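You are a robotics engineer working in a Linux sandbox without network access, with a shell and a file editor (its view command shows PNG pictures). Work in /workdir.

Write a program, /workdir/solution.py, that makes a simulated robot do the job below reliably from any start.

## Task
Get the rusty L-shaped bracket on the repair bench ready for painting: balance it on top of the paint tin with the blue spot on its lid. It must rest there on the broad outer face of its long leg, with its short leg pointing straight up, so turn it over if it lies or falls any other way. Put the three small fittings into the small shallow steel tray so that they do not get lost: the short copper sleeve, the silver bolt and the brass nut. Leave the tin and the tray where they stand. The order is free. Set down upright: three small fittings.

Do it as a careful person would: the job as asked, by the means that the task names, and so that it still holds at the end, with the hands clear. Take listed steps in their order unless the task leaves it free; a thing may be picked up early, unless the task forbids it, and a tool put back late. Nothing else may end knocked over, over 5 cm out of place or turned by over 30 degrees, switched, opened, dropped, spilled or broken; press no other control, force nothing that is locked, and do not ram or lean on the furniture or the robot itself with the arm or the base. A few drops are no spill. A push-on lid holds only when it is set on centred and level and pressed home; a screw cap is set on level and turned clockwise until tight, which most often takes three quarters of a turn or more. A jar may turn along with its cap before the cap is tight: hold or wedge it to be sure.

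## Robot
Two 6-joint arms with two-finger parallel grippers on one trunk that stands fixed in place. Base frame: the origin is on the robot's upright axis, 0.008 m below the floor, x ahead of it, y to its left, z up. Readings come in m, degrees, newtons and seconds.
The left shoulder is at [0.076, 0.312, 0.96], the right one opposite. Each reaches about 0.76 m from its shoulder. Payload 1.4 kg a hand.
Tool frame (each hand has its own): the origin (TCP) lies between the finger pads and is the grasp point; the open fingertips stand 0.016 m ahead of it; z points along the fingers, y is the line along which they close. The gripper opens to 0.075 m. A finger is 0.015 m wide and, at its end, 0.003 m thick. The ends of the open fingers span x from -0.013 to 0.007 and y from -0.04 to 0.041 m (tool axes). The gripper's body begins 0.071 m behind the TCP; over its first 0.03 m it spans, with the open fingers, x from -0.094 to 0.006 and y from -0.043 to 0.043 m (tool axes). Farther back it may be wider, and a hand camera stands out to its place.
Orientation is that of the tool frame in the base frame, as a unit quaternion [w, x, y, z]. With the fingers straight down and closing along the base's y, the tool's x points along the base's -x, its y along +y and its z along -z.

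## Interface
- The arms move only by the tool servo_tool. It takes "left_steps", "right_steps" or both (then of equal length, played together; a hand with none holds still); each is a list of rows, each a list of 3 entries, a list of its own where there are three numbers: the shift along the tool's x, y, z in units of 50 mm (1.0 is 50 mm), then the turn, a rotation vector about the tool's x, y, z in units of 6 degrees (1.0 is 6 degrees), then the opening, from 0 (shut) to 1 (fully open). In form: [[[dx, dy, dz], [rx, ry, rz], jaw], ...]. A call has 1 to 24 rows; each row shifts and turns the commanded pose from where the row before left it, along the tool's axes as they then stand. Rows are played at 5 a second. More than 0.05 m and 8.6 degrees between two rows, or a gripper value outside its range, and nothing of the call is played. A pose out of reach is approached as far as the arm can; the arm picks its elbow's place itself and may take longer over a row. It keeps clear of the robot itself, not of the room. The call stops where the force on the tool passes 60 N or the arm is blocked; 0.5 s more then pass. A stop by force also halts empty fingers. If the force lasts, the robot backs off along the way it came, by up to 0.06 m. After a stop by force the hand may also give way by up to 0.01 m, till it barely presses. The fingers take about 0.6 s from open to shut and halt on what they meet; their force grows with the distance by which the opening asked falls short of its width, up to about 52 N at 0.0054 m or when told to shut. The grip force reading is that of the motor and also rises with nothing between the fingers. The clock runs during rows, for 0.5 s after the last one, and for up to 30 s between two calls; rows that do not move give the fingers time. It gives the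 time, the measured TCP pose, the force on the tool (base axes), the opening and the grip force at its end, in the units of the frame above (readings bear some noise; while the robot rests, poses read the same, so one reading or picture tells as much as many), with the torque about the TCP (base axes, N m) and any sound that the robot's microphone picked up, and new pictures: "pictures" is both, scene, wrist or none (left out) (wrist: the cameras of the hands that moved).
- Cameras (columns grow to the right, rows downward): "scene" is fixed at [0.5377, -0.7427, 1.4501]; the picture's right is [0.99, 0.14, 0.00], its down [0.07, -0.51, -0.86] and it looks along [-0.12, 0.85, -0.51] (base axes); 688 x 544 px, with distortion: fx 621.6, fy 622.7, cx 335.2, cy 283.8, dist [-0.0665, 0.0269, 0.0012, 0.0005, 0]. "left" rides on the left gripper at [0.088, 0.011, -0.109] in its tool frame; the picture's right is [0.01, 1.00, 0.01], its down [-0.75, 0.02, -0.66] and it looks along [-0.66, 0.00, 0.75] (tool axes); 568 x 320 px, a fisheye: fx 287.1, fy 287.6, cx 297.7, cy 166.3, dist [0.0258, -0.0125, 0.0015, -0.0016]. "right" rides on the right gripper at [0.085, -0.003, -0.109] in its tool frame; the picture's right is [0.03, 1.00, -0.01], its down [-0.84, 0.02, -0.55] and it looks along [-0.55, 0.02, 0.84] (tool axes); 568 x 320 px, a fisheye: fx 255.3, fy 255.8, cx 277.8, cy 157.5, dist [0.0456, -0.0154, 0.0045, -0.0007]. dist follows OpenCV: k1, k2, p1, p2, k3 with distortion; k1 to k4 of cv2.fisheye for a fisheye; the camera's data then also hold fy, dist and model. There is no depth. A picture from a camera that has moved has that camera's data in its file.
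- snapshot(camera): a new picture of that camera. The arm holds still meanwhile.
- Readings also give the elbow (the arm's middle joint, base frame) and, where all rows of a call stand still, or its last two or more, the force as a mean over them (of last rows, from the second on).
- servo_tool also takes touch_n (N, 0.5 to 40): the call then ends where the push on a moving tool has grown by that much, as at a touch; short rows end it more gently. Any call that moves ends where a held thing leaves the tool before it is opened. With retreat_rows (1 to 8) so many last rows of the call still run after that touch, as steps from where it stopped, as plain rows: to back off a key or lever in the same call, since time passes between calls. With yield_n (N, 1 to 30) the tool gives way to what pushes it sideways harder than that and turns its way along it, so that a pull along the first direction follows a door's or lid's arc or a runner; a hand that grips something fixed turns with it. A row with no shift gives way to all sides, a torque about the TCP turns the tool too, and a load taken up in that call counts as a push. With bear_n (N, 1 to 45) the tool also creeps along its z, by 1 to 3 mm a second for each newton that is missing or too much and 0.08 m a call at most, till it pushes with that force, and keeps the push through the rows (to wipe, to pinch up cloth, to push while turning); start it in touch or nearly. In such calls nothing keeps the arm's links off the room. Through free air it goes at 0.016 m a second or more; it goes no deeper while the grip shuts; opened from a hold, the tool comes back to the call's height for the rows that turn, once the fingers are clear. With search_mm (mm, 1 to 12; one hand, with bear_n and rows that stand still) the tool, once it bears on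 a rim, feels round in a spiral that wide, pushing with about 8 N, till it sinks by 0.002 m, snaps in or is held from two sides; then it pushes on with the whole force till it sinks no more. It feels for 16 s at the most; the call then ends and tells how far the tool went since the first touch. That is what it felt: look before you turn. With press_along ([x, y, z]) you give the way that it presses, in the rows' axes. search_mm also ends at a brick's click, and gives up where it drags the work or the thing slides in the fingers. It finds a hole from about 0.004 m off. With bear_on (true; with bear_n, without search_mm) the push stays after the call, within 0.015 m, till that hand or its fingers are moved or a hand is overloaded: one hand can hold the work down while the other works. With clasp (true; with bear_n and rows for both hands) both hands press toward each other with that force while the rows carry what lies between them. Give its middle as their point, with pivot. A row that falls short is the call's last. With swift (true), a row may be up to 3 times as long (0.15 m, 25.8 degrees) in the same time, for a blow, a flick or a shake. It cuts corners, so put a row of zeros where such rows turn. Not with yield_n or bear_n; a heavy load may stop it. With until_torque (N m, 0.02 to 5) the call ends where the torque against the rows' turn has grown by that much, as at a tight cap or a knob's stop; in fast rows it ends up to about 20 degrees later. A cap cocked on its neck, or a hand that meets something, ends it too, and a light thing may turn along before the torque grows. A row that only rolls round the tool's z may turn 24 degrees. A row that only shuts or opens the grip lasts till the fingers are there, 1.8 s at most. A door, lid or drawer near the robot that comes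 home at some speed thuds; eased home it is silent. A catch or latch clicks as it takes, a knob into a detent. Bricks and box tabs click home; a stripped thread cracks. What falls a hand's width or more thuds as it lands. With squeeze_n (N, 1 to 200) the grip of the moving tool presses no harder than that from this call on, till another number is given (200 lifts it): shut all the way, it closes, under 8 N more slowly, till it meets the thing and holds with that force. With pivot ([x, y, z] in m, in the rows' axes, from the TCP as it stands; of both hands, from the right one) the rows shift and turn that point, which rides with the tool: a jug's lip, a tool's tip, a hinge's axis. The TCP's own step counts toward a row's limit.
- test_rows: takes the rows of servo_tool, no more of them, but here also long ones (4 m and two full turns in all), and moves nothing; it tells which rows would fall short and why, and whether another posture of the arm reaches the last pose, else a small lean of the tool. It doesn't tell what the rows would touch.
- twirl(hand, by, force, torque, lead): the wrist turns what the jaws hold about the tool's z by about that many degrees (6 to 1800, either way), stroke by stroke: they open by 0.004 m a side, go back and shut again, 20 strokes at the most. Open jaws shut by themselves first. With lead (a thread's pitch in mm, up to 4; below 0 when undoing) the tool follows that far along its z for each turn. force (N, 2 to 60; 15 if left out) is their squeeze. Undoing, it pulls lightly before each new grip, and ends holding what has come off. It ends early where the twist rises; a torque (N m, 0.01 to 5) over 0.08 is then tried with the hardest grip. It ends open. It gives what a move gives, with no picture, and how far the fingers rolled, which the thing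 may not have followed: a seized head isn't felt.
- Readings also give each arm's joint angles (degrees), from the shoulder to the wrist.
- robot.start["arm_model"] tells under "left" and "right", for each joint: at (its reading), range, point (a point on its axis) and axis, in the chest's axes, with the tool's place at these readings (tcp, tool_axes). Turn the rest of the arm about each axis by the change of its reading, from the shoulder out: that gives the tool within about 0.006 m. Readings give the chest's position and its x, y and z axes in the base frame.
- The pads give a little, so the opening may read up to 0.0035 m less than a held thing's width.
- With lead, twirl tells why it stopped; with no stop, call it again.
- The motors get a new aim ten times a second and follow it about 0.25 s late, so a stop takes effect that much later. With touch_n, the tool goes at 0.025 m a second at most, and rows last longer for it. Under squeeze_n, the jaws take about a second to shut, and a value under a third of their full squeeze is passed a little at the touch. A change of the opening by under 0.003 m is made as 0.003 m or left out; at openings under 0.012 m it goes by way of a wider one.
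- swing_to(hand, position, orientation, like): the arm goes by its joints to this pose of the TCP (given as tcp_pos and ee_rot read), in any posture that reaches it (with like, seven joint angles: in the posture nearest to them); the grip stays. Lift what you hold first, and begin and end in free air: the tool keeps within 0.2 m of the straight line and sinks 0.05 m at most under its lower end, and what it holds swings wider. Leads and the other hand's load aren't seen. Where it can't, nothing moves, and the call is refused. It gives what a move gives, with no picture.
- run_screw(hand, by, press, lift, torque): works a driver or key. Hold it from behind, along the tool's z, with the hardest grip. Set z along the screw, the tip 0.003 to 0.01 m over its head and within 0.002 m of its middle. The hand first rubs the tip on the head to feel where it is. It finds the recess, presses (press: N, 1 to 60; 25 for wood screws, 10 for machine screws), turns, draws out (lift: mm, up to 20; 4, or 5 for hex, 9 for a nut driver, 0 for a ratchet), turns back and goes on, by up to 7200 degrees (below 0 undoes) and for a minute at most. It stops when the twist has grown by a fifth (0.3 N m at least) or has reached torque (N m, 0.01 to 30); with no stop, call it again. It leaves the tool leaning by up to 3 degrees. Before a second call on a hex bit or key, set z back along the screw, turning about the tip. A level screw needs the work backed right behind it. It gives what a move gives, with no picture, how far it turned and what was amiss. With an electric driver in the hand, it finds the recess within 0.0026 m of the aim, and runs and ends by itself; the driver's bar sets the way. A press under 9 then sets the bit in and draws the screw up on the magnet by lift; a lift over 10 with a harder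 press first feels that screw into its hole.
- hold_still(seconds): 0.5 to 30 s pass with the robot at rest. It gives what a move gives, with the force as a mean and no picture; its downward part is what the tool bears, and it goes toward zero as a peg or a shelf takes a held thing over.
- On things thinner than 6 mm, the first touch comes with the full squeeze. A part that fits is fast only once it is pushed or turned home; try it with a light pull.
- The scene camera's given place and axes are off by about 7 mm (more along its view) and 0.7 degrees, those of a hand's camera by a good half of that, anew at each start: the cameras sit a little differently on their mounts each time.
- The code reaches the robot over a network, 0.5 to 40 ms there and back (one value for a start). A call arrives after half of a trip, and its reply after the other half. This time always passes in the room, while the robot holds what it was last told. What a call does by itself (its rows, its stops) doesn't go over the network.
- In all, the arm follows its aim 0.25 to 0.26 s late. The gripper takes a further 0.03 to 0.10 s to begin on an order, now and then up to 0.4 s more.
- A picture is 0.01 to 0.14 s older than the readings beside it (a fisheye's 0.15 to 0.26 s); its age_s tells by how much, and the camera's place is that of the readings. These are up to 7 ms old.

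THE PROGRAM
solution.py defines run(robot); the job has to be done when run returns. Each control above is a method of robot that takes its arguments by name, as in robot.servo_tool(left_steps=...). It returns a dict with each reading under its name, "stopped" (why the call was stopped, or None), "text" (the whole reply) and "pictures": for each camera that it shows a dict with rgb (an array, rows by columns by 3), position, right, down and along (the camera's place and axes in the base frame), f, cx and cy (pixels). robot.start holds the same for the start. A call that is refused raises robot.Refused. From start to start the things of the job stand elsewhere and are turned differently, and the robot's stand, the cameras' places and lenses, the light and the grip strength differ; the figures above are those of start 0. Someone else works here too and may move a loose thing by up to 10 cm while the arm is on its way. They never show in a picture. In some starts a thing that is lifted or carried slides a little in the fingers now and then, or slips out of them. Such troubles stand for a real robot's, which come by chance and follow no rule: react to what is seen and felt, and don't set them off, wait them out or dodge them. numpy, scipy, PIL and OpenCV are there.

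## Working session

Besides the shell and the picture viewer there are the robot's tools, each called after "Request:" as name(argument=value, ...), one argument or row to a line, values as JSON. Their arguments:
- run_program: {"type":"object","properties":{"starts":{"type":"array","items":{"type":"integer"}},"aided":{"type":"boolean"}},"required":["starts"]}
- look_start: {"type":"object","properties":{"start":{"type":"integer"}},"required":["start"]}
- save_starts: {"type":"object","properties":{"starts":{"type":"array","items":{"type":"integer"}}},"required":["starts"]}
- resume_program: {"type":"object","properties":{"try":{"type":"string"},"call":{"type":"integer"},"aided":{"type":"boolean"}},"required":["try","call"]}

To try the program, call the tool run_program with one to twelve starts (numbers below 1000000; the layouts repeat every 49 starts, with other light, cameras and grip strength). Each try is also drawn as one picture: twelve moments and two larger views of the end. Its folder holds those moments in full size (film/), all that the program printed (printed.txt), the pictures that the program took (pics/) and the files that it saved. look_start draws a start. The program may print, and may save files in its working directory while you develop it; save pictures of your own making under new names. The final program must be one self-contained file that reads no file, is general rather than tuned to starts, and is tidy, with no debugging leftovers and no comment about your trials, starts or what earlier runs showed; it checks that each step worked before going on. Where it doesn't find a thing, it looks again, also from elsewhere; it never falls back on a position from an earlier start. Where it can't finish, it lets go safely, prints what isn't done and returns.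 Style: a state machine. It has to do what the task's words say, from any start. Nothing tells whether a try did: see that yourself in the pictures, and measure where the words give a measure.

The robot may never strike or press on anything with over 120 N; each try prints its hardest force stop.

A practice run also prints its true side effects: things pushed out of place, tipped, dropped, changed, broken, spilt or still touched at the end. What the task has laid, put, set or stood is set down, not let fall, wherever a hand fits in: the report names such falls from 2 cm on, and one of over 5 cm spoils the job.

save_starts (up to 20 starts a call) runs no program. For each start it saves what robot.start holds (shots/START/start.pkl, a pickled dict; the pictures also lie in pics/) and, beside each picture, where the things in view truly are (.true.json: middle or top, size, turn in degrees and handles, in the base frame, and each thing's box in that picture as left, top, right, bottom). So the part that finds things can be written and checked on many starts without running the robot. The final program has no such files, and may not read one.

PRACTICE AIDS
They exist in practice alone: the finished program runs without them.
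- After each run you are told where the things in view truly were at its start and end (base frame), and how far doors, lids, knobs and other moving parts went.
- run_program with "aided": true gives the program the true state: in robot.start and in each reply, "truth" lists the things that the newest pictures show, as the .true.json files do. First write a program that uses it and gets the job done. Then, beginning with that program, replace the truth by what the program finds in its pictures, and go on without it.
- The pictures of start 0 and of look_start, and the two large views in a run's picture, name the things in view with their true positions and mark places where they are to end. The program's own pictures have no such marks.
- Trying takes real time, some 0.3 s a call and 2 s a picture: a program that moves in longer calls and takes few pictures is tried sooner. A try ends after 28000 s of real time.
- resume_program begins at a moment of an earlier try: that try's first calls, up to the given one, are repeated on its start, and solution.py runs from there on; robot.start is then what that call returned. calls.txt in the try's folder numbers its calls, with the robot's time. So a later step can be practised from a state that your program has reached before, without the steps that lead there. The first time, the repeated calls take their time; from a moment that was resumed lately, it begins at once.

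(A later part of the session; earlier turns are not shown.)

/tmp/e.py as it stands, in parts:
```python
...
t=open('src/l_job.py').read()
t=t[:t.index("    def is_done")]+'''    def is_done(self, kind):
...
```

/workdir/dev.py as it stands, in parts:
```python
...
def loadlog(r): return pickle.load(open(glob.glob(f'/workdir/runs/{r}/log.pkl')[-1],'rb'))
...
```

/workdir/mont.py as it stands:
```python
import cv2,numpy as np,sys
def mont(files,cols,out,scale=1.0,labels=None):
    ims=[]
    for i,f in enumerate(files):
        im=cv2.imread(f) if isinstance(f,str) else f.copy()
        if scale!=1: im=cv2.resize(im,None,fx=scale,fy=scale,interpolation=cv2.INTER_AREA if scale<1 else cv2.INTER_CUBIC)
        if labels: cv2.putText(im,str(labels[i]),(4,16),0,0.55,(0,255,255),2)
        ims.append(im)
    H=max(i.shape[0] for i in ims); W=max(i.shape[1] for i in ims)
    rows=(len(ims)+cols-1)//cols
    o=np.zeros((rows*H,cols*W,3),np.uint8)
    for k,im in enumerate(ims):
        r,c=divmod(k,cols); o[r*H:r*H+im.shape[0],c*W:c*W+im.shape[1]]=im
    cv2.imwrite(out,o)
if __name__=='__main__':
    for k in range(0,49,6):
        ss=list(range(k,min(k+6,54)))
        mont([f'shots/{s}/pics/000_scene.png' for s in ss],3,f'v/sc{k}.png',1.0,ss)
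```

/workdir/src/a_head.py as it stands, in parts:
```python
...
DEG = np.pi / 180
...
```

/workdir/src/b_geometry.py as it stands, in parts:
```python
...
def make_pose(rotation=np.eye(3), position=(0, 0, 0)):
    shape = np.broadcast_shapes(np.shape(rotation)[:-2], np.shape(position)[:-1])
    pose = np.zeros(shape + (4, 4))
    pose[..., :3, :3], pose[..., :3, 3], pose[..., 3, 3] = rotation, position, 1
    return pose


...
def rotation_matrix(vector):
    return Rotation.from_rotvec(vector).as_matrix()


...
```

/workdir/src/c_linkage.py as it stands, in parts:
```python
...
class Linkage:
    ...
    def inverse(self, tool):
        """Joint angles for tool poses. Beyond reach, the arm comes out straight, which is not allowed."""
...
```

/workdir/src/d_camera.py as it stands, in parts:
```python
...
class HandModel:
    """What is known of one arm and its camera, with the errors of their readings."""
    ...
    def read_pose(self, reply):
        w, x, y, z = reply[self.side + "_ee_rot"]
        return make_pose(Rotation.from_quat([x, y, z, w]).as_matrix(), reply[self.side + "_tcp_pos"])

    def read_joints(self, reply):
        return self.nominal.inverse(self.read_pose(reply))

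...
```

View /workdir/runs/013_start0/film.png

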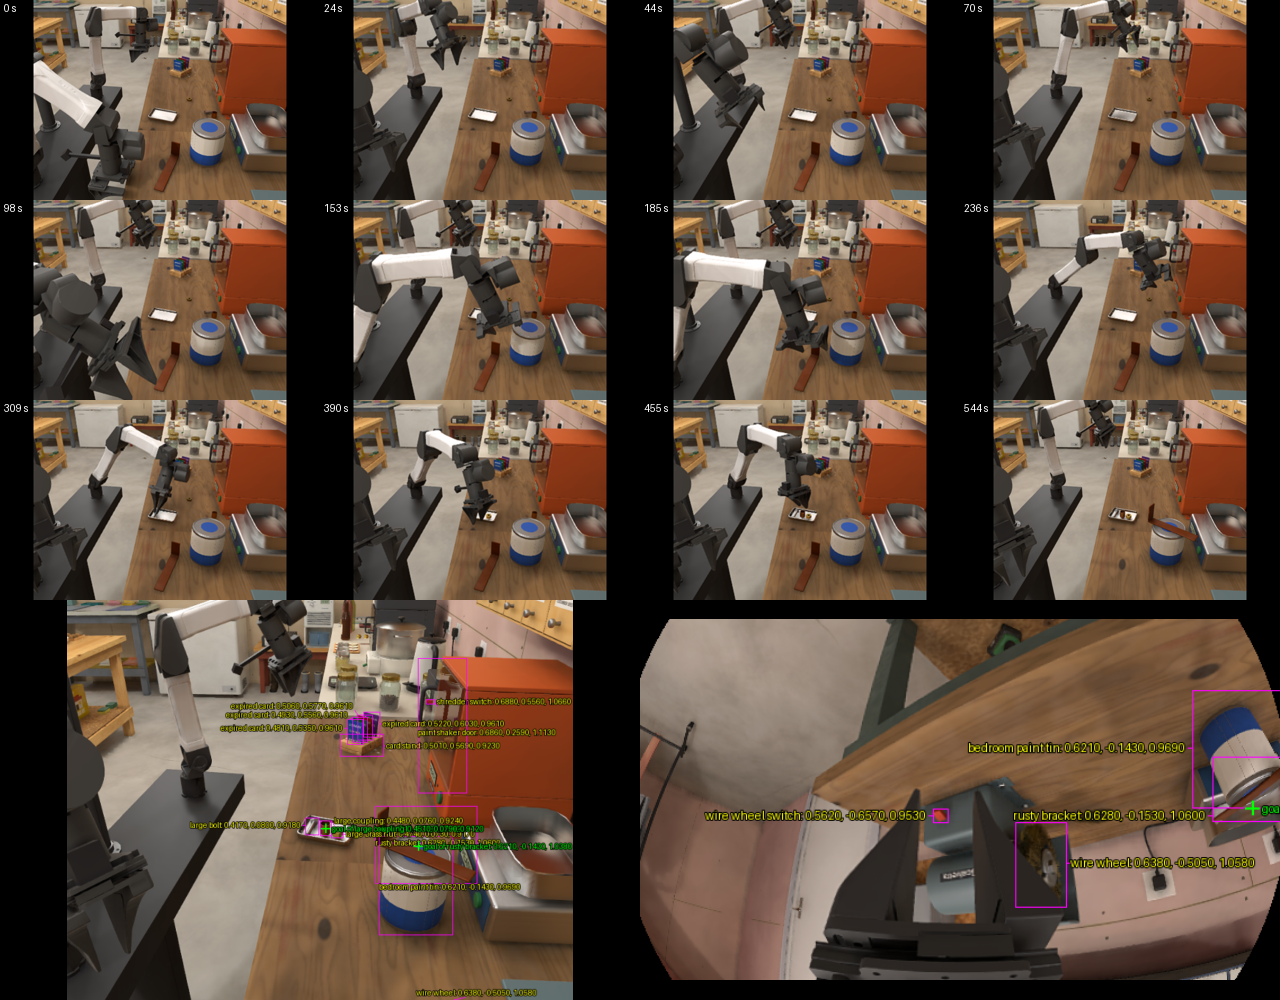

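```bash
cd /workdir && cut -c1-200 runs/013_start1/notes.txt | grep -v '^\[[0-9]*\] [A-Z_]*$' | grep -v confirm | head -120
```

```text
[46] find paint tin [(0.75, 0, array([0.482, 0.049, 0.956])), (0.09, 0, array([0.521, 0.147, 0.956])), (0.07, 0, array([0.371, 0.165, 0.956]))]
[46] find steel tray [(0.69, 0, array([0.491, 0.235, 0.894])), (0.24, 0, array([0.465, 0.237, 0.894])), (0.21, 0, array([0.52 , 0.232, 0.894]))]
[46] find rusty bracket [(0.88, 0, array([ 0.44 , -0.15 ,  0.894])), (0.65, 0, array([ 0.44 , -0.15 ,  0.894])), (0.53, 2, array([ 0.426, -0.153,  0.909]))]
[46] find copper sleeve [(0.86, 0, array([0.583, 0.433, 0.906])), (0.86, 0, array([0.583, 0.433, 0.906])), (0.85, 0, array([0.583, 0.433, 0.906]))]
[46] find brass nut [(0.79, 0, array([0.623, 0.186, 0.898])), (0.78, 0, array([0.624, 0.186, 0.898])), (0.76, 0, array([0.624, 0.186, 0.898]))]
[46] find silver bolt [(0.66, 0, array([0.484, 0.435, 0.901])), (0.52, 0, array([0.485, 0.435, 0.901])), (0.49, 0, array([0.483, 0.436, 0.901]))]
[53] inspect paint tin [(0.77, 0), (0.76, 0)] [(1.0, 0.979, array([0.481, 0.048, 0.956]), array([-1.174, -0.26 ,  0.   ]))]
[59] inspect steel tray [(0.74, 0), (0.74, 0)] [(1.0, 0.981, array([0.492, 0.235, 0.892]), array([ 0.958, -0.193,  0.   ]))]
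[63] inspect rusty bracket [(0.79, 0), (0.79, 0), (0.56, 0), (0.48, 0)] [(1.0, 0.99, array([ 0.44 , -0.149,  0.893]), array([-0.458,  0.788,  0.   ]))]
[67] inspect copper sleeve [(0.35, 0), (0.35, 0), (0.35, 0), (0.35, 0)] [(1.0, 0.967, array([0.584, 0.435, 0.905]), array([1.813, 1.157, 0.   ]))]
[75] find copper sleeve [(0.74, 0, array([0.513, 0.5  , 0.905])), (0.48, 1, array([0.513, 0.5  , 0.905])), (0.41, 1, array([0.514, 0.501, 0.905]))]
[80] inspect copper sleeve [(0.67, 0), (0.67, 0), (0.67, 0), (0.67, 0)] [(1.0, 0.976, array([0.511, 0.499, 0.905]), array([-1.025, -0.964,  0.   ]))]
[84] inspect brass nut [(0.86, 0), (0.86, 0), (0.85, 0), (0.85, 0)] [(1.0, 1.125, array([0.624, 0.186, 0.897]), array([ 1.027, -0.187,  0.   ]))]
[89] inspect silver bolt [(0.61, 0), (0.59, 0), (0.56, 0), (0.47, 0)] [(1.0, 1.007, array([0.484, 0.435, 0.9  ]), array([0.449, 0.286, 0.   ]))]
[89] plan silver bolt 0 steel tray left 3.0 w 8 [(array([16., 44., 60., 69., 10., 54.]), 34, 0.0), (array([-10.,  35.,  72.,  71.,  12.,  86.]), 24, 0.0)]
[102] arrived -0.3 [ 0.922 -0.286  0.392] [0.431 0.173 0.318]
[103] shut 0.0083 0.0083 34.3
[105] in hand silver bolt 0.6 0.63 0.37 [ 2.698 -0.657 -2.946] [ 1.732 -1.583  1.652]
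[111] in hand silver bolt 0.75 0.53 0.51 [11.46   0.913 -3.679] [-0.147 24.093 -0.717]
[129] down 0.1 [ 0.16  -0.291 -0.07 ] [3.5, 0.9, 6.0]
[137] inspect silver bolt [(0.53, 0), (0.5, 0), (0.49, 0)] [(1.0, 0.913, array([0.467, 0.24 , 0.904]), array([-2.126,  2.121, -0.048]))]
[137] plan brass nut 0 steel tray left 4.1 w 23 [(array([-13.,  61.,  32.,  57., -13., -21.]), 49, 0.0), (array([-9., 21., 98., 29., -1., -2.]), 39, 0.0)]
[149] arrived -1.7 [ 2.148 -2.67   2.317] [-0.757  0.324  0.326]
[150] shut 0.0234 0.023 33.0
[152] in hand brass nut 0.74 0.74 0.64 [ 0.808 -0.003  1.293] [0.843 0.755 2.349]
[157] in hand brass nut 0.74 0.75 0.64 [-3.045 -0.683  7.016] [-0.932 -2.902 -0.079]
[168] down 3.0 [-4.574  0.465 -3.016] [3.2, -1.7, 3.3]
[176] inspect brass nut [(0.66, 0), (0.66, 0), (0.64, 0), (0.62, 0)] [(1.0, 1.052, array([0.503, 0.233, 0.902]), array([ 8.636, -1.395, -0.599]))]
[180] inspect silver bolt [(0.61, 0), (0.59, 0), (0.59, 0), (0.43, 0)] [(1.0, 0.986, array([0.468, 0.239, 0.904]), array([ 1.738,  1.484, -0.   ]))]
[180] plan rusty bracket 0 paint tin right 0.3 w 3 [(array([ 36.,   9., 109.,  27.,  11.,  16.]), 29, 0.0), (array([47., 43., 31., 70., -3., -4.]), 29, 0.0)]
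[185] TROUBLE the paint tin is not where it was
[189] inspect paint tin [(0.76, 0), (0.75, 0)] [(1.0, 0.978, array([0.48 , 0.047, 0.954]), array([ 0.035, -1.518,  0.   ]))]
[189] plan rusty bracket 0 paint tin right 0.3 w 3 [(array([ 36.,   9., 110.,  27.,  11.,  16.]), 29, 0.0), (array([47., 42., 32., 70., -1., -1.]), 29, 0.0)]
[206] arrived -0.5 [-0.179  0.015  0.457] [-0.307 -0.648  0.007]
[207] shut 0.0046 0.003 50.6
[209] in hand rusty bracket 0.89 0.88 0.77 [ 1.043  0.148 -0.718] [0.134 1.025 0.251]
[216] in hand rusty bracket 0.89 0.87 0.78 [ 0.913  0.536 -0.762] [-0.181  2.39  -0.13 ]
[217] down 20.0 [31.531 24.786 -0.082] [-4.5, -3.3, 5.6]
[217] TROUBLE the rusty bracket met something on its way down
[218] replan True paint tin 0
[225] in hand rusty bracket 0.87 0.82 0.78 [ 1.53   1.364 -1.687] [-0.688  2.608 -0.38 ]
[230] down -11.2 [10.296 14.696 11.159] [-6.7, -9.0, 19.4]
[233] TROUBLE the right arm stopped: stopped in row 13 (right hand): the held thing left the tool; the commanded pose is now the measured one
[238] inspect rusty bracket [(0.17, 4), (0.13, 0), (0.06, 0)] [(0.65, 1.147, array([0.439, 0.021, 1.05 ]), array([-51.809, -15.312,  30.121]))]
[250] find rusty bracket [(0.6, 0, array([0.42 , 0.155, 0.896])), (0.28, 3, array([0.511, 0.166, 0.976])), (0.22, 4, array([0.42 , 0.151, 0.926]))]
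[256] inspect rusty bracket [(0.59, 0), (0.58, 0), (0.51, 0), (0.5, 0)] [(1.0, 0.917, array([0.438, 0.155, 0.896]), array([17.916,  0.658,  0.   ]))]
[256] plan rusty bracket 0 paint tin left 0.5 w 3 [(array([-17.,   8., 108.,  49.,  29.,  62.]), 29, 0.0), (array([-37.,  35.,  45.,  68.,  -0.,  -1.]), 29, 0.0)]
[269] arrived 0.0 [-0.117 -0.314  0.015] [-0.35  -0.002 -0.028]
[270] shut 0.0 0.0028 36.1
[272] in hand rusty bracket 0.16 0.23 0.79 [-1.784  1.163  7.277] [  0.661 -16.105   0.762]
[272] TROUBLE the rusty bracket is not in the fingers
[280] find rusty bracket [(0.28, 3, array([0.485, 0.163, 0.976])), (0.25, 4, array([0.457, 0.156, 0.926])), (0.25, 3, array([0.428, 0.154, 0.976]))]
[301] find rusty bracket [(0.57, 0, array([0.412, 0.153, 0.896])), (0.25, 3, array([0.469, 0.161, 0.976])), (0.24, 2, array([0.411, 0.169, 0.911]))]
[306] inspect rusty bracket [(0.7, 0), (0.7, 0), (0.69, 0), (0.56, 0)] [(0.93, 0.964, array([0.429, 0.156, 0.896]), array([16.541,  2.884,  0.   ]))]
[306] plan rusty bracket 0 paint tin left 0.5 w 3 [(array([-9., 39., 64., 66., 30., 70.]), 29, 0.0), (array([-23.,  34.,  45.,  68.,  -1.,  -1.]), 29, 0.0)]
[323] arrived -1.2 [0.582 0.375 1.156] [ 0.217 -0.207 -0.168]
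[324] shut 0.0 0.0029 39.3
[326] in hand rusty bracket 0.01 0.14 0.81 [ 9.912 -0.856 -0.624] [ -0.516 -14.301  -0.19 ]
[326] TROUBLE the rusty bracket is not in the fingers
[335] find rusty bracket [(0.22, 1, array([0.498, 0.094, 1.035])), (0.18, 2, array([0.422, 0.08 , 1.035])), (0.17, 1, array([0.495, 0.098, 1.035]))]
[353] find rusty bracket [(0.27, 3, array([0.485, 0.163, 0.976])), (0.25, 2, array([0.423, 0.142, 0.911])), (0.24, 2, array([0.422, 0.17 , 0.911]))]
[374] find rusty bracket [(0.21, 3, array([0.414, 0.153, 0.977])), (0.2, 3, array([0.403, 0.153, 0.977])), (0.2, 3, array([0.474, 0.163, 0.977]))]
[393] find rusty bracket [(0.2, 3, array([0.485, 0.163, 0.977])), (0.18, 3, array([0.414, 0.154, 0.977])), (0.17, 1, array([0.409, 0.247, 0.912]))]
[413] find rusty bracket [(0.23, 3, array([0.408, 0.151, 0.976])), (0.23, 3, array([0.486, 0.162, 0.976])), (0.18, 2, array([0.482, 0.252, 0.911]))]
[413] plan copper sleeve 0 drag left 0.2 w 23 [(array([ 21.,  30.,  87.,  28., -10., -14.]), 49, 0.0), (array([ 17.,  21., 100.,  25., -12., -17.]), 49, 0.0)]
[425] arrived 0.3 [-0.077 -0.423 -0.375] [ 0.499  0.091 -0.36 ]
[426] shut 0.0221 0.0226 31.2
[434] inspect copper sleeve [(0.77, 0), (0.77, 0), (0.76, 0), (0.76, 0)] [(1.0, 0.986, array([0.489, 0.461, 0.909]), array([7.697, 5.979, 0.   ]))]
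[434] plan copper sleeve 0 drag left 0.1 w 23 [(array([21., 32., 80., 44.,  0.,  1.]), 49, 0.0), (array([17., 30., 82., 44., -1., -2.]), 49, 0.0)]
[449] arrived -0.8 [ 0.44  -0.005  0.897] [-0.259  0.137  0.439]
[450] shut 0.0219 0.0228 33.6
[469] inspect copper sleeve [(0.84, 0), (0.83, 0), (0.83, 0), (0.83, 0)] [(1.0, 0.971, array([0.492, 0.432, 0.909]), array([ 0.269,  1.046, -0.02 ]))]
[469] plan copper sleeve 0 drag left 0.1 w 22 [(array([17., 34., 75., 51.,  1.,  1.]), 48, 0.0), (array([13., 33., 78., 50., -1., -2.]), 48, 0.0)]
[484] arrived 0.2 [ 0.891 -0.712 -0.125] [ 0.302  0.055 -0.16 ]
[485] shut 0.0221 0.0223 33.6
[504] inspect copper sleeve [(0.8, 0), (0.8, 0), (0.79, 0), (0.79, 0)] [(1.0, 0.984, array([0.496, 0.402, 0.909]), array([ 2.6  , -0.321, -0.008]))]
[504] plan copper sleeve 0 drag left 0.1 w 23 [(array([13., 33., 77., 50., -1., -3.]), 49, 0.0), (array([17., 32., 79., 49.,  0.,  1.]), 49, 0.0)]
[519] arrived 0.1 [-0.094  0.413 -0.138] [-0.421 -0.408 -0.389]
[520] shut 0.0221 0.0226 33.8
[539] inspect copper sleeve [(0.79, 0), (0.79, 0), (0.78, 0), (0.77, 0)] [(1.0, 0.987, array([0.484, 0.424, 0.909]), array([ 2.141, -2.645,  0.053]))]
[539] plan copper sleeve 0 drag left 0.1 w 23 [(array([17., 32., 79., 49., -1., -3.]), 49, 0.0), (array([13., 32., 78., 50., -3., -7.]), 49, 0.0)]
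[555] arrived -0.1 [ 0.659 -0.312  0.167] [-0.291 -0.099  0.482]
[556] shut 0.0218 0.0229 33.3
[563] inspect copper sleeve [(0.8, 0), (0.8, 0), (0.8, 0), (0.79, 0)] [(1.0, 0.972, array([0.494, 0.398, 0.909]), array([1.225, 2.027, 0.059]))]
[563] plan copper sleeve 0 drag left 0.1 w 22 [(array([13., 33., 78., 50.,  1.,  2.]), 48, 0.0), (array([10., 29., 83., 48., -1., -2.]), 48, 0.0)]
[579] arrived -2.4 [0.766 0.929 2.47 ] [-0.503 -0.023  0.182]
[580] shut 0.0221 0.0223 33.3
[587] inspect copper sleeve [(0.83, 0), (0.82, 0), (0.82, 0), (0.82, 0)] [(1.0, 0.986, array([0.491, 0.371, 0.909]), array([5.791, 2.481, 0.006]))]
[594] cpu 411
```

View /workdir/runs/013_start1/film.png

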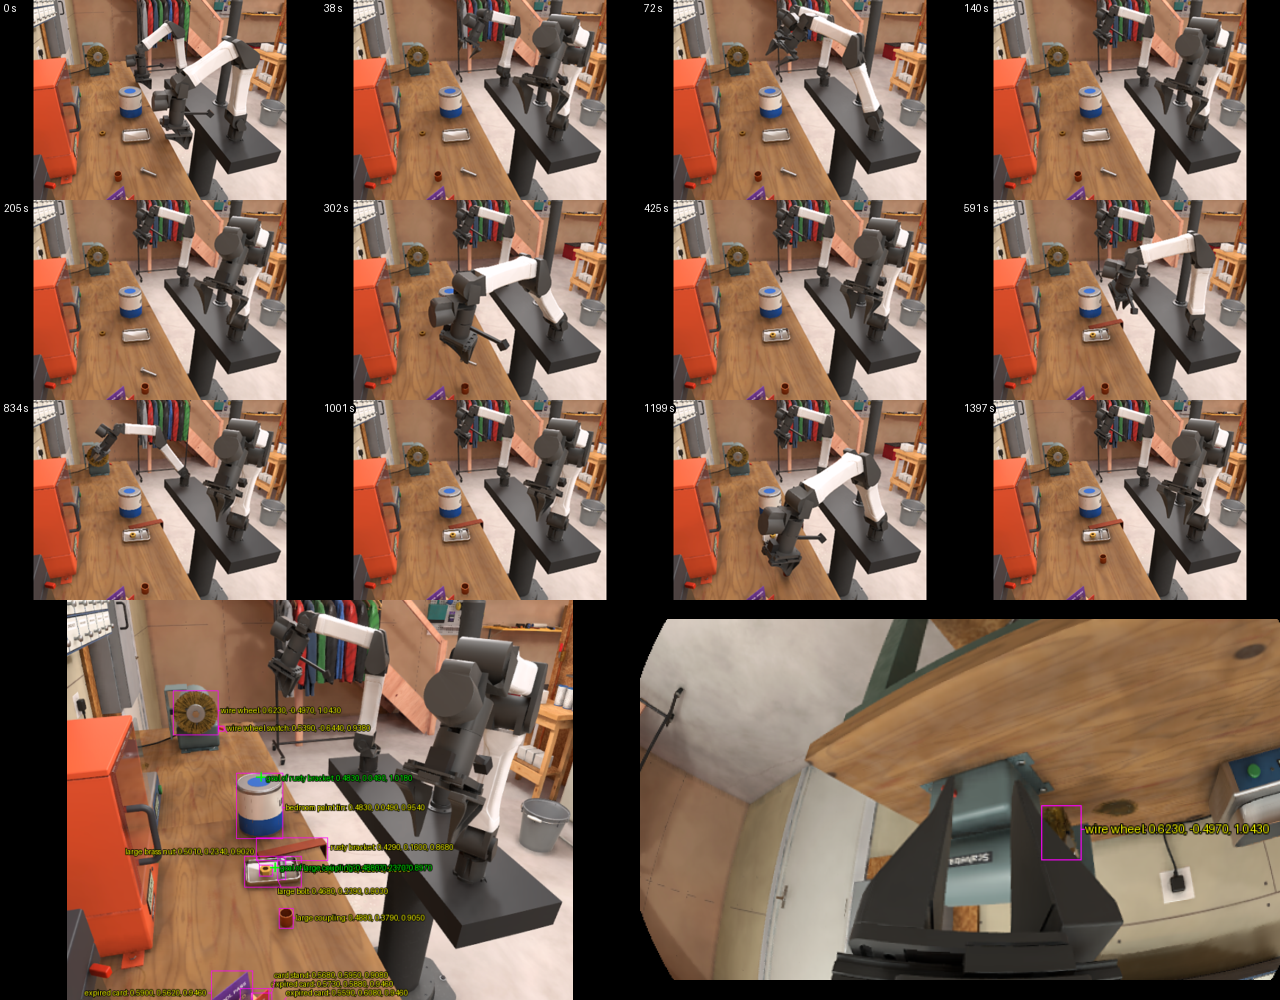

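```bash
cd /workdir && cut -c1-200 runs/013_start1/notes.txt | awk -F'[][]' '$2>=176 && $2<=240' ; cat > t13.py <<'E'
from dev import *
L=loadlog(sys.argv[1]);a,b=int(sys.argv[2]),int(sys.argv[3])
for i in range(a,b+1):
    n,k,d=L[i]
    s='left' if ('left_steps' in k or k.get('hand')=='left') else 'right'
    rows=k.get(s+'_steps',[])
    sh=np.sum([r[0] for r in rows],0)*50 if rows else 0
    print(i,n[:5],s[0],len(rows),np.round(sh,1),'t',d['time_s'],np.array(d[s+'_tcp_pos'])*1000,d[s+'_ft_force'],d[s+'_grip_width'],d[s+'_grasp_force'],d['stopped'] or '',[ (t['name'][-7:],t['centre'],t['yaw'],t['tilt']) for t in d.get('truth',[]) if 'centre' in t and any(w in t['name'] for w in sys.argv[4:])] if d['pictures'] else '', d.get('sound',''))
E
python t13.py 013_start1 207 240 bracket tin
```

```text
[176] inspect brass nut [(0.66, 0), (0.66, 0), (0.64, 0), (0.62, 0)] [(1.0, 1.052, array([0.503, 0.233, 0.902]), array([ 8.636, -1.395, -0.599]))]
[176] confirm steel tray 0.82 0.74 1.0 [1.668 0.308 0.   ]
[176] confirm brass nut 0.69 0.66 1.0 [ 0.431 -0.389  0.   ]
[176] confirm silver bolt 0.37 0.53 0.9 [6.645 4.188 0.   ]
[176] INSPECT
[180] inspect silver bolt [(0.61, 0), (0.59, 0), (0.59, 0), (0.43, 0)] [(1.0, 0.986, array([0.468, 0.239, 0.904]), array([ 1.738,  1.484, -0.   ]))]
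[180] INSPECT
[180] CHOOSE
[180] plan rusty bracket 0 paint tin right 0.3 w 3 [(array([ 36.,   9., 109.,  27.,  11.,  16.]), 29, 0.0), (array([47., 43., 31., 70., -3., -4.]), 29, 0.0)]
[180] APPROACH
[185] confirm paint tin 0.7 0.77 0.52 [3.959 7.904 0.   ]
[185] confirm rusty bracket 0.87 0.79 1.0 [ 1.643 -0.351  0.   ]
[185] TROUBLE the paint tin is not where it was
[185] RECOVER
[185] INSPECT
[189] inspect paint tin [(0.76, 0), (0.75, 0)] [(1.0, 0.978, array([0.48 , 0.047, 0.954]), array([ 0.035, -1.518,  0.   ]))]
[189] INSPECT
[189] CHOOSE
[189] plan rusty bracket 0 paint tin right 0.3 w 3 [(array([ 36.,   9., 110.,  27.,  11.,  16.]), 29, 0.0), (array([47., 42., 32., 70., -1., -1.]), 29, 0.0)]
[189] APPROACH
[197] confirm paint tin 0.71 0.76 0.52 [4.003 8.883 0.   ]
[197] confirm rusty bracket 0.86 0.79 1.0 [ 0.652 -0.166  0.   ]
[197] GRIP
[206] arrived -0.5 [-0.179  0.015  0.457] [-0.307 -0.648  0.007]
[207] shut 0.0046 0.003 50.6
[207] LIFT
[209] in hand rusty bracket 0.89 0.88 0.77 [ 1.043  0.148 -0.718] [0.134 1.025 0.251]
[209] CARRY
[216] in hand rusty bracket 0.89 0.87 0.78 [ 0.913  0.536 -0.762] [-0.181  2.39  -0.13 ]
[216] confirm paint tin 0.69 0.76 0.88 [1.202 0.62  0.   ]
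[216] SET_DOWN
[217] down 20.0 [31.531 24.786 -0.082] [-4.5, -3.3, 5.6]
[217] TROUBLE the rusty bracket met something on its way down
[217] RECOVER
[218] REPLAN
[218] replan True paint tin 0
[218] CARRY
[225] in hand rusty bracket 0.87 0.82 0.78 [ 1.53   1.364 -1.687] [-0.688  2.608 -0.38 ]
[225] confirm paint tin 0.73 0.76 0.88 [-0.601 -1.088  0.   ]
[225] SET_DOWN
[230] down -11.2 [10.296 14.696 11.159] [-6.7, -9.0, 19.4]
[231] RELEASE
[233] TROUBLE the right arm stopped: stopped in row 13 (right hand): the held thing left the tool; the commanded pose is now the measured one
[233] RECOVER
[233] INSPECT
[238] inspect rusty bracket [(0.17, 4), (0.13, 0), (0.06, 0)] [(0.65, 1.147, array([0.439, 0.021, 1.05 ]), array([-51.809, -15.312,  30.121]))]
[238] INSPECT
[238] FIND
207 servo r 3 [0. 0. 0.] t 465.2 [411.4 -67.8 942.4] [-1.6, -1.2, 0.5] 0.0046 50.6   
208 servo r 5 [-27.1   2.2 -42.5] t 466.8 [400.7 -71.7 971.9] [-0.1, -0.7, -3.9] 0.0046 50.8   
209 servo r 2 [0. 0. 0.] t 467.7 [400.8 -71.7 971.8] [1.4, -0.4, -4.4] 0.0046 50.4  [('bracket', [0.429, -0.155, 0.952], -73.0, 3), ('int tin', [0.481, 0.05, 0.954], -82.0, 0)] 
210 servo r 13 [-136.3  103.7  -41.1] t 471.2 [ 404.3   74.5 1092.6] [-5.2, -6.6, -7.3] 0.0046 50.7   
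211 servo r 2 [15.1  4.   9.7] t 472.1 [ 394.1   73.4 1083.6] [-2.0, -2.5, -2.3] 0.0046 50.7   
212 servo r 3 [16.2 -1.3  9.1] t 473.3 [ 394.6   71.5 1070.9] [-1.1, -1.5, -2.3] 0.0046 50.6   
213 servo r 4 [15.6  0.1  2.8] t 474.8 [ 393.9   70.3 1068.7] [3.8, 2.9, 2.1] 0.0046 50.4   
214 servo r 4 [ 1.4 -0.6  4.8] t 476.1 [ 397.1   74.4 1068.8] [-1.7, -1.5, -1.3] 0.0046 51.1   
215 servo r 4 [ 0.6 -0.8  2.1] t 477.4 [ 398.5   72.6 1068.4] [1.5, 1.9, 2.4] 0.0046 50.8   
216 servo r 2 [0. 0. 0.] t 478.3 [ 398.5   72.5 1068.4] [1.6, 0.9, 2.5] 0.0046 50.8  [('bracket', [0.451, 0.016, 1.047], -40.0, 9), ('int tin', [0.481, 0.05, 0.954], -82.0, 0)] 
217 servo r 4 [ 7.4 -6.4 24.8] t 480.2 [ 400.1   70.1 1066.6] [-4.5, -3.3, 5.6] 0.0046 51.7   
218 servo r 11 [-61.   -6.8 -49.1] t 483.0 [ 413.2   70.9 1095.6] [-3.2, -4.9, -4.0] 0.0046 51.0   
219 servo r 3 [ 3.  -2.9 -5. ] t 484.4 [ 408.5   69.1 1087.2] [7.0, 9.0, 4.3] 0.0046 51.0   
220 servo r 2 [13.9 -1.1  6. ] t 485.3 [ 406.3   59.2 1087.6] [-3.0, -2.4, -3.6] 0.0046 51.1   
221 servo r 2 [15.5  2.9 11.8] t 486.2 [ 406.8   64.7 1074.5] [-2.2, -0.9, -3.0] 0.0046 51.7   
222 servo r 3 [15.   1.   2.3] t 487.4 [ 407.4   56.6 1068.5] [-0.5, 1.1, -1.2] 0.0046 50.9   
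223 servo r 4 [0.8 3.2 4.8] t 488.7 [ 407.9   59.7 1068.8] [-1.9, -3.6, -1.2] 0.0046 50.8   
224 servo r 4 [0.7 1.8 3.4] t 490.0 [ 407.1   61.7 1068.3] [-3.4, -3.4, -1.5] 0.0046 50.9   
225 servo r 2 [0. 0. 0.] t 490.9 [ 407.6   63.6 1068.8] [-1.5, -2.3, -1.1] 0.0046 51.2  [('bracket', [0.464, 0.01, 1.047], -37.0, 8), ('int tin', [0.481, 0.05, 0.954], -82.0, 0)] 
226 servo r 3 [ 6.8  0.9 24.2] t 492.6 [ 411.7   66.5 1067.3] [-3.1, -4.2, 3.9] 0.0046 50.9   
227 servo r 3 [ 6.   1.6 21.8] t 493.7 [ 411.3   71.  1066.5] [-4.2, -5.5, 10.3] 0.0046 51.9   
228 servo r 3 [ 5.8 -0.5 20.1] t 494.8 [ 413.8   69.9 1064.5] [-3.8, -5.4, 14.0] 0.0046 51.3   
229 servo r 3 [ 5.1  1.3 18.7] t 495.9 [ 418.3   75.3 1062.4] [-5.8, -7.9, 17.3] 0.0046 51.0   
230 servo r 2 [ 4.6  1.2 16.8] t 496.8 [ 419.3   76.7 1056.7] [-6.7, -9.0, 19.4] 0.0046 51.0   
231 servo r 1 [ 3.7 -0.5 12.6] t 497.5 [ 428.9   88.3 1054.9] [-7.1, -8.1, 20.2] 0.0046 51.0   
232 servo r 3 [0. 0. 0.] t 499.4 [ 394.8  114.2 1019.1] [-8.9, 1.1, 12.8] 0.0312 15.1   
233 servo r 19 [-101.7  -15.  -141. ] t 502.7 [ 385.3  114.  1036.2] [0.2, 0.0, -0.4] 0.0282 0.6 stopped in row 13 (right hand): the held thing left the tool; the commanded pose is now the measured one  
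234 servo r 17 [  6.3  22.9 -37.7] t 506.8 [ 348.2   82.8 1044.2] [1.1, -0.8, -1.1] 0.0282 0.0   
235 swing r 0 0 t 507.5 [ 346.7   84.5 1044.3] [1.9, 2.9, 0.1] 0.0282 0.0   
236 servo r 2 [0. 0. 0.] t 508.4 [ 346.7   84.5 1044.3] [2.5, 2.9, 1.4] 0.0282 0.1  [('bracket', [0.429, 0.16, 0.868], 8.0, 180), ('int tin', [0.483, 0.049, 0.954], -82.0, 0)] 
237 servo r 8 [  4.7 -19.4  10.9] t 511.1 [ 358.2  101.6 1048.9] [-3.9, -10.5, -6.4] 0.0282 0.0   
238 servo r 2 [0. 0. 0.] t 512.0 [ 357.8  101.9 1049.2] [-2.3, -6.2, -3.6] 0.0282 0.0  [('bracket', [0.429, 0.16, 0.868], 8.0, 180), ('int tin', [0.483, 0.049, 0.954], -82.0, 0)] 
239 servo r 24 [505.5  27.6  -7. ] t 519.5 [ 390.6 -389.2 1106.1] [-0.8, 0.8, -0.5] 0.0282 0.0   
240 servo r 10 [ 72.  -84.  -29.1] t 522.0 [ 302.6 -463.9 1114.2] [2.5, -0.8, 3.5] 0.0282 0.0   
```

```bash
cd /workdir && cat src/c_linkage.py && cat > t14.py <<'E'
from dev import *
L=loadlog(sys.argv[1]);a,b=int(sys.argv[2]),int(sys.argv[3])
H={s:HandModel(s,L[0][2]) for s in('left','right')}
aim={s:H[s].read_pose(L[0][2]) for s in H}
for i in range(1,b+1):
    n,k,d=L[i]
    s='left' if ('left_steps' in k or k.get('hand')=='left') else 'right'
    for r in k.get(s+'_steps',[]): aim[s]=aim[s]@make_pose(rotation_matrix(np.array(r[1])*6*DEG),np.array(r[0])*.05)
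    if n=='swing_to': aim[s]=make_pose(Rotation.from_quat(np.roll(k['orientation'],-1)).as_matrix(),k['position'])
    if d['stopped'] or 'out of reach' in d['text']: aim[s]=H[s].read_pose(d)
    if i>=a: print(i,s[0],(aim[s][:3,3]*1000).round(1),np.array(d[s+'_tcp_pos'])*1000,(H[s].nominal.inverse(aim[s])/DEG).round(1),(H[s].read_joints(d)/DEG).round(1),d[s+'_ft_force'])
print(L[b][2]['text'][:900])
E
python t14.py 013_start1 206 233
```

```text
# -------------------------------------------------------------------------------------- kinematics

class Linkage:
    """One arm's joints: azimuth, shoulder, elbow, wrist pitch, wrist yaw and roll."""

    SHOULDER_OUT, UPPER_ARM, WRIST = 0.02, 0.264, 0.0738
    FOREARM = np.array([-0.06, 0, 0.245])
    TOOL = np.array([0.044, 0, 0.1665])
    LOWEST = np.array([-140, -85, 19, -86, -85, -115]) * DEG
    HIGHEST = np.array([140, 115, 165, 86, 85, 115]) * DEG
    # Prior spread of the reading errors: six offsets, the sag of four joints, and the play of the roll.
    ERROR_SPREAD = np.array([1.2, 1.2, 1.2, 2.2, 2.2, 2.2, 0.12, 0.2, 0.7, 0.7, 1.5, 1.5]) * DEG

    def __init__(self, base):
        self.base = np.array(base)

    def chain(self, q):
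        """A point on each joint's axis, the axes, and the tool's pose."""
        heading = turn(Z, q[..., 0])
        upper, fore, wrist = (heading @ turn(Y, q[..., 1:end].sum(-1)) for end in (2, 3, 4))
        hand = wrist @ turn(X, q[..., 4]) @ turn(Z, q[..., 5])
        shoulder = self.base + heading[..., X] * self.SHOULDER_OUT
        elbow = shoulder + upper[..., Z] * self.UPPER_ARM
        pitch = elbow + fore @ self.FOREARM
        yaw = pitch + wrist[..., Z] * self.WRIST
        points = np.stack([self.base + 0 * yaw, shoulder, elbow, pitch, yaw, yaw], -2)
        axes = np.stack([heading[..., Z], *[heading[..., Y]] * 3, wrist[..., X], hand[..., Z]], -2)
        return points, axes, make_pose(hand, yaw + hand @ self.TOOL)

    def forward(self, q):
        return self.chain(np.asarray(q))[2]

    def inverse(self, tool):
        """Joint angles for tool poses. Beyond reach, the arm comes out straight, which is not allowed."""
        wrist = tool[..., :3, 3] - tool[..., :3, :3] @ self.TOOL - self.base
        azimuth = np.arctan2(wrist[..., Y], wrist[..., X])
        local = turn(Z, -azimuth) @ tool[..., :3, :3]
        pitch = np.arctan2(local[..., X, Z], local[..., Z, Z]) % (2 * np.pi)
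        yaw = -np.arcsin(np.clip(local[..., Y, Z], -1, 1))
        roll = np.arctan2(local[..., Y, X], local[..., Y, Y])
        out = length(wrist[..., :2]) - self.SHOULDER_OUT - self.WRIST * np.sin(pitch)
        up = wrist[..., Z] - self.WRIST * np.cos(pitch)
        a, b = self.UPPER_ARM, length(self.FOREARM)
        bend = np.arccos(np.clip((out ** 2 + up ** 2 - a * a - b * b) / (2 * a * b), -1, 1))
        shoulder = np.arctan2(out, up) - np.arctan2(b * np.sin(bend), a + b * np.cos(bend))
        elbow = bend - np.arctan2(self.FOREARM[X], self.FOREARM[Z])
        return np.stack([azimuth, shoulder, elbow, pitch - shoulder - elbow, yaw, roll], -1)

    def margin(self, q):
        """How far the joints are from their nearest limit; negative beyond it."""
        return np.minimum(q - self.LOWEST, self.HIGHEST - q).min(-1)

    def error_terms(self, q):
        """The matrix that turns the error coefficients into the joints' reading errors."""
        points, axes, tool = self.chain(q)
        shoulder, elbow, pitch, yaw = (points[..., j, :] for j in (1, 2, 3, 4))
        masses = [(1.2, (shoulder + elbow) / 2), (0.85, (elbow + pitch) / 2),
                  (0.46, yaw - 0.05 * axes[..., 4, :]), (0.95, yaw + 0.044 * axes[..., 5, :])]
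        terms = np.zeros(np.shape(q) + (len(self.ERROR_SPREAD),))
        terms[..., :6] = np.eye(6)
        for j in range(1, 5):
            for mass, centre in masses[j - 1:]:
                torque = np.cross(centre - points[..., j, :], [0, 0, -9.81 * mass])
                terms[..., j, 5 + j] += (torque * axes[..., j, :]).sum(-1)
        terms[..., 5, 10:] = tool[..., Z, :2]
        return terms
206 r [410.8 -69.5 937.5] [411.3 -67.4 942.9] [ 36.    8.9 110.9  21.6  10.2  12.7] [ 36.3   8.6 110.1  22.2  10.3  12.8] [0.7, 1.1, 0.9]
207 r [410.8 -69.5 937.5] [411.4 -67.8 942.4] [ 36.    8.9 110.9  21.6  10.2  12.7] [ 36.2   8.6 110.2  22.1  10.3  12.7] [-1.6, -1.2, 0.5]
208 r [404.3 -69.5 987.6] [400.7 -71.7 971.9] [ 36.7   6.1 102.3  33.4  10.7  13.3] [ 36.5   7.5 103.1  33.7  10.1  13.2] [-0.1, -0.7, -3.9]
209 r [404.3 -69.5 987.6] [400.8 -71.7 971.8] [ 36.7   6.1 102.3  33.4  10.7  13.3] [ 36.5   7.5 103.1  33.7  10.1  13.2] [1.4, -0.4, -4.4]
210 r [ 402.5   78.9 1104.9] [ 404.3   74.5 1092.6] [47.8 41.4 23.2 75.4 -1.3 -3.8] [47.1 41.4 25.4 75.4 -1.8 -3.6] [-5.2, -6.6, -7.3]
211 r [ 396.2   76.7 1087.9] [ 394.1   73.4 1083.6] [48.2 45.4 18.  80.9 -1.  -3.5] [47.9 42.5 24.3 78.4 -1.8 -3.5] [-2.0, -2.5, -2.3]
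212 r [ 392.3   69.3 1071.3] [ 394.6   71.5 1070.9] [47.9 46.8 18.  83.7 -1.2 -3.7] [47.8 46.6 18.7 82.6 -1.6 -3.7] [-1.1, -1.5, -2.3]
213 r [ 384.9   59.7 1061. ] [ 393.9   70.3 1068.7] [47.8 47.5 18.  87.  -1.2 -3.8] [47.9 45.8 20.7 81.9 -1.3 -3.9] [3.8, 2.9, 2.1]
214 r [ 386.    60.1 1056.2] [ 397.1   74.4 1068.8] [47.8 48.1 18.  87.  -1.3 -3.9] [47.9 48.1 16.5 83.  -1.4 -4. ] [-1.7, -1.5, -1.3]
215 r [ 386.9   59.9 1054. ] [ 398.5   72.6 1068.4] [47.7 48.4 18.  87.  -1.3 -3.9] [47.7 47.4 18.1 82.3 -1.3 -4.2] [1.5, 1.9, 2.4]
216 r [ 386.9   59.9 1054. ] [ 398.5   72.5 1068.4] [47.7 48.4 18.  87.  -1.3 -3.9] [47.7 47.2 18.4 82.1 -1.3 -4.2] [1.6, 0.9, 2.5]
217 r [ 394.6   58.9 1028.5] [ 400.1   70.1 1066.6] [46.9 51.5 18.  87.  -1.7 -4.7] [47.3 48.8 15.5 83.9 -1.6 -4.7] [-4.5, -3.3, 5.6]
218 r [ 413.3   73.8 1103.3] [ 413.2   70.9 1095.6] [46.5 44.3 18.  77.7 -1.6 -4.5] [46.1 44.2 19.6 77.8 -2.1 -4.5] [-3.2, -4.9, -4.0]
219 r [ 412.3   67.8 1105.3] [ 408.5   69.1 1087.2] [45.3 39.  27.6 73.2 -5.2 -9.4] [45.6 40.8 27.6 74.7 -5.5 -8.8] [7.0, 9.0, 4.3]
220 r [ 409.6   61.1 1092. ] [ 406.3   59.2 1087.6] [45.  44.9 18.  81.3 -5.5 -9.7] [44.9 43.6 21.1 80.7 -5.9 -9.3] [-3.0, -2.4, -3.6]
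221 r [ 404.2   57.7 1073.4] [ 406.8   64.7 1074.5] [45.1 46.6 18.  83.8 -5.3 -9.5] [45.3 47.4 16.7 82.8 -5.7 -9. ] [-2.2, -0.9, -3.0]
222 r [ 396.9   48.5 1063.8] [ 407.4   56.6 1068.5] [45.  47.2 18.  87.  -5.4 -9.7] [ 45.   47.2  17.9  83.8  -5.  -10.2] [-0.5, 1.1, -1.2]
223 r [ 395.    51.6 1059.1] [ 407.9   59.7 1068.8] [45.4 47.8 18.  87.  -5.2 -9.3] [45.1 46.7 19.1 82.5 -5.  -9.8] [-1.9, -3.6, -1.2]
224 r [ 394.    53.4 1055.8] [ 407.1   61.7 1068.3] [45.7 48.2 18.  87.  -5.1 -9. ] [45.4 46.9 18.8 82.5 -4.7 -9.4] [-3.4, -3.4, -1.5]
225 r [ 394.    53.4 1055.8] [ 407.6   63.6 1068.8] [45.7 48.2 18.  87.  -5.1 -9. ] [45.6 49.4 13.8 84.7 -4.7 -9.4] [-1.5, -2.3, -1.1]
226 r [ 395.6   57.9 1031.2] [ 411.7   66.5 1067.3] [45.9 51.2 18.  87.  -5.  -8.8] [45.5 47.1 19.3 80.7 -4.5 -9.2] [-3.1, -4.2, 3.9]
227 r [ 395.7   61.7 1008.9] [ 411.3   71.  1066.5] [46.3 53.9 18.  87.  -4.9 -8.5] [46.1 50.  13.8 83.1 -3.8 -9. ] [-4.2, -5.5, 10.3]
228 r [396.6  63.2 988. ] [ 413.8   69.9 1064.5] [46.3 56.4 18.  87.  -4.8 -8.5] [45.8 47.7 19.1 80.  -3.8 -9.1] [-3.8, -5.4, 14.0]
229 r [395.6  65.1 968.7] [ 418.3   75.3 1062.4] [46.5 58.7 18.  87.  -4.8 -8.2] [46.1 48.6 18.3 78.9 -3.2 -9.1] [-5.8, -7.9, 17.3]
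230 r [394.1  66.4 951.4] [ 419.3   76.7 1056.7] [46.8 60.8 18.  87.  -4.7 -8. ] [46.2 50.2 16.4 79.8 -2.8 -9. ] [-6.7, -9.0, 19.4]
231 r [393.9  66.1 938.2] [ 428.9   88.3 1054.9] [46.8 62.4 18.  87.  -4.7 -8. ] [46.3 52.4 13.8 77.7 -2.8 -9.1] [-7.1, -8.1, 20.2]
232 r [393.9  66.1 938.2] [ 394.8  114.2 1019.1] [46.8 62.4 18.  87.  -4.7 -8. ] [49.6 55.3 15.3 78.9 -7.1 -8.8] [-8.9, 1.1, 12.8]
233 r [ 385.3  114.  1036.2] [ 385.3  114.  1036.2] [50.6 32.9 55.5 51.9 -5.5 -5.8] [50.6 32.9 55.5 51.9 -5.5 -5.8] [0.2, 0.0, -0.4]
time_s: 502.7
left_tcp_pos: [0.2877, 0.4538, 1.0983]
left_ee_rot: [0.201, -0.333, 0.921, 0.031]
left_ft_force: [0.9, 0.1, 0.1]
left_moment: [0.01, -0.03, 0.0]
left_grip_width: 0.0394
left_grasp_force: 0.1
left_joint angles: [-36.5, -5.5, 0.0, 82.6, 79.7, 86.8, 3.9]
left_elbow: [0.0559, 0.2971, 1.223]
right_tcp_pos: [0.3853, 0.114, 1.0362]
right_ee_rot: [0.297, -0.458, 0.82, 0.171]
right_ft_force: [0.2, 0.0, -0.4]
right_moment: [0.01, 0.02, 0.06]
right_grip_width: 0.0282
right_grasp_force: 0.6
right_joint angles: [50.6, 32.9, 0.0, 55.6, 51.8, 84.5, -5.8]
right_elbow: [0.164, -0.174, 1.1821]
right joints allow a turn about the tool's z of: [120.0, -110.0]
chest position: [0.0, -0.0001, 0.9599]
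chest axes: [[1.0, 0.0, 0.0], [0.0, 1.0, 0.0], [0.0, 0.0, 1.0]]
stopped in row 13 (right hand): the held thing left the tool; the commanded pose is now the measured one
```

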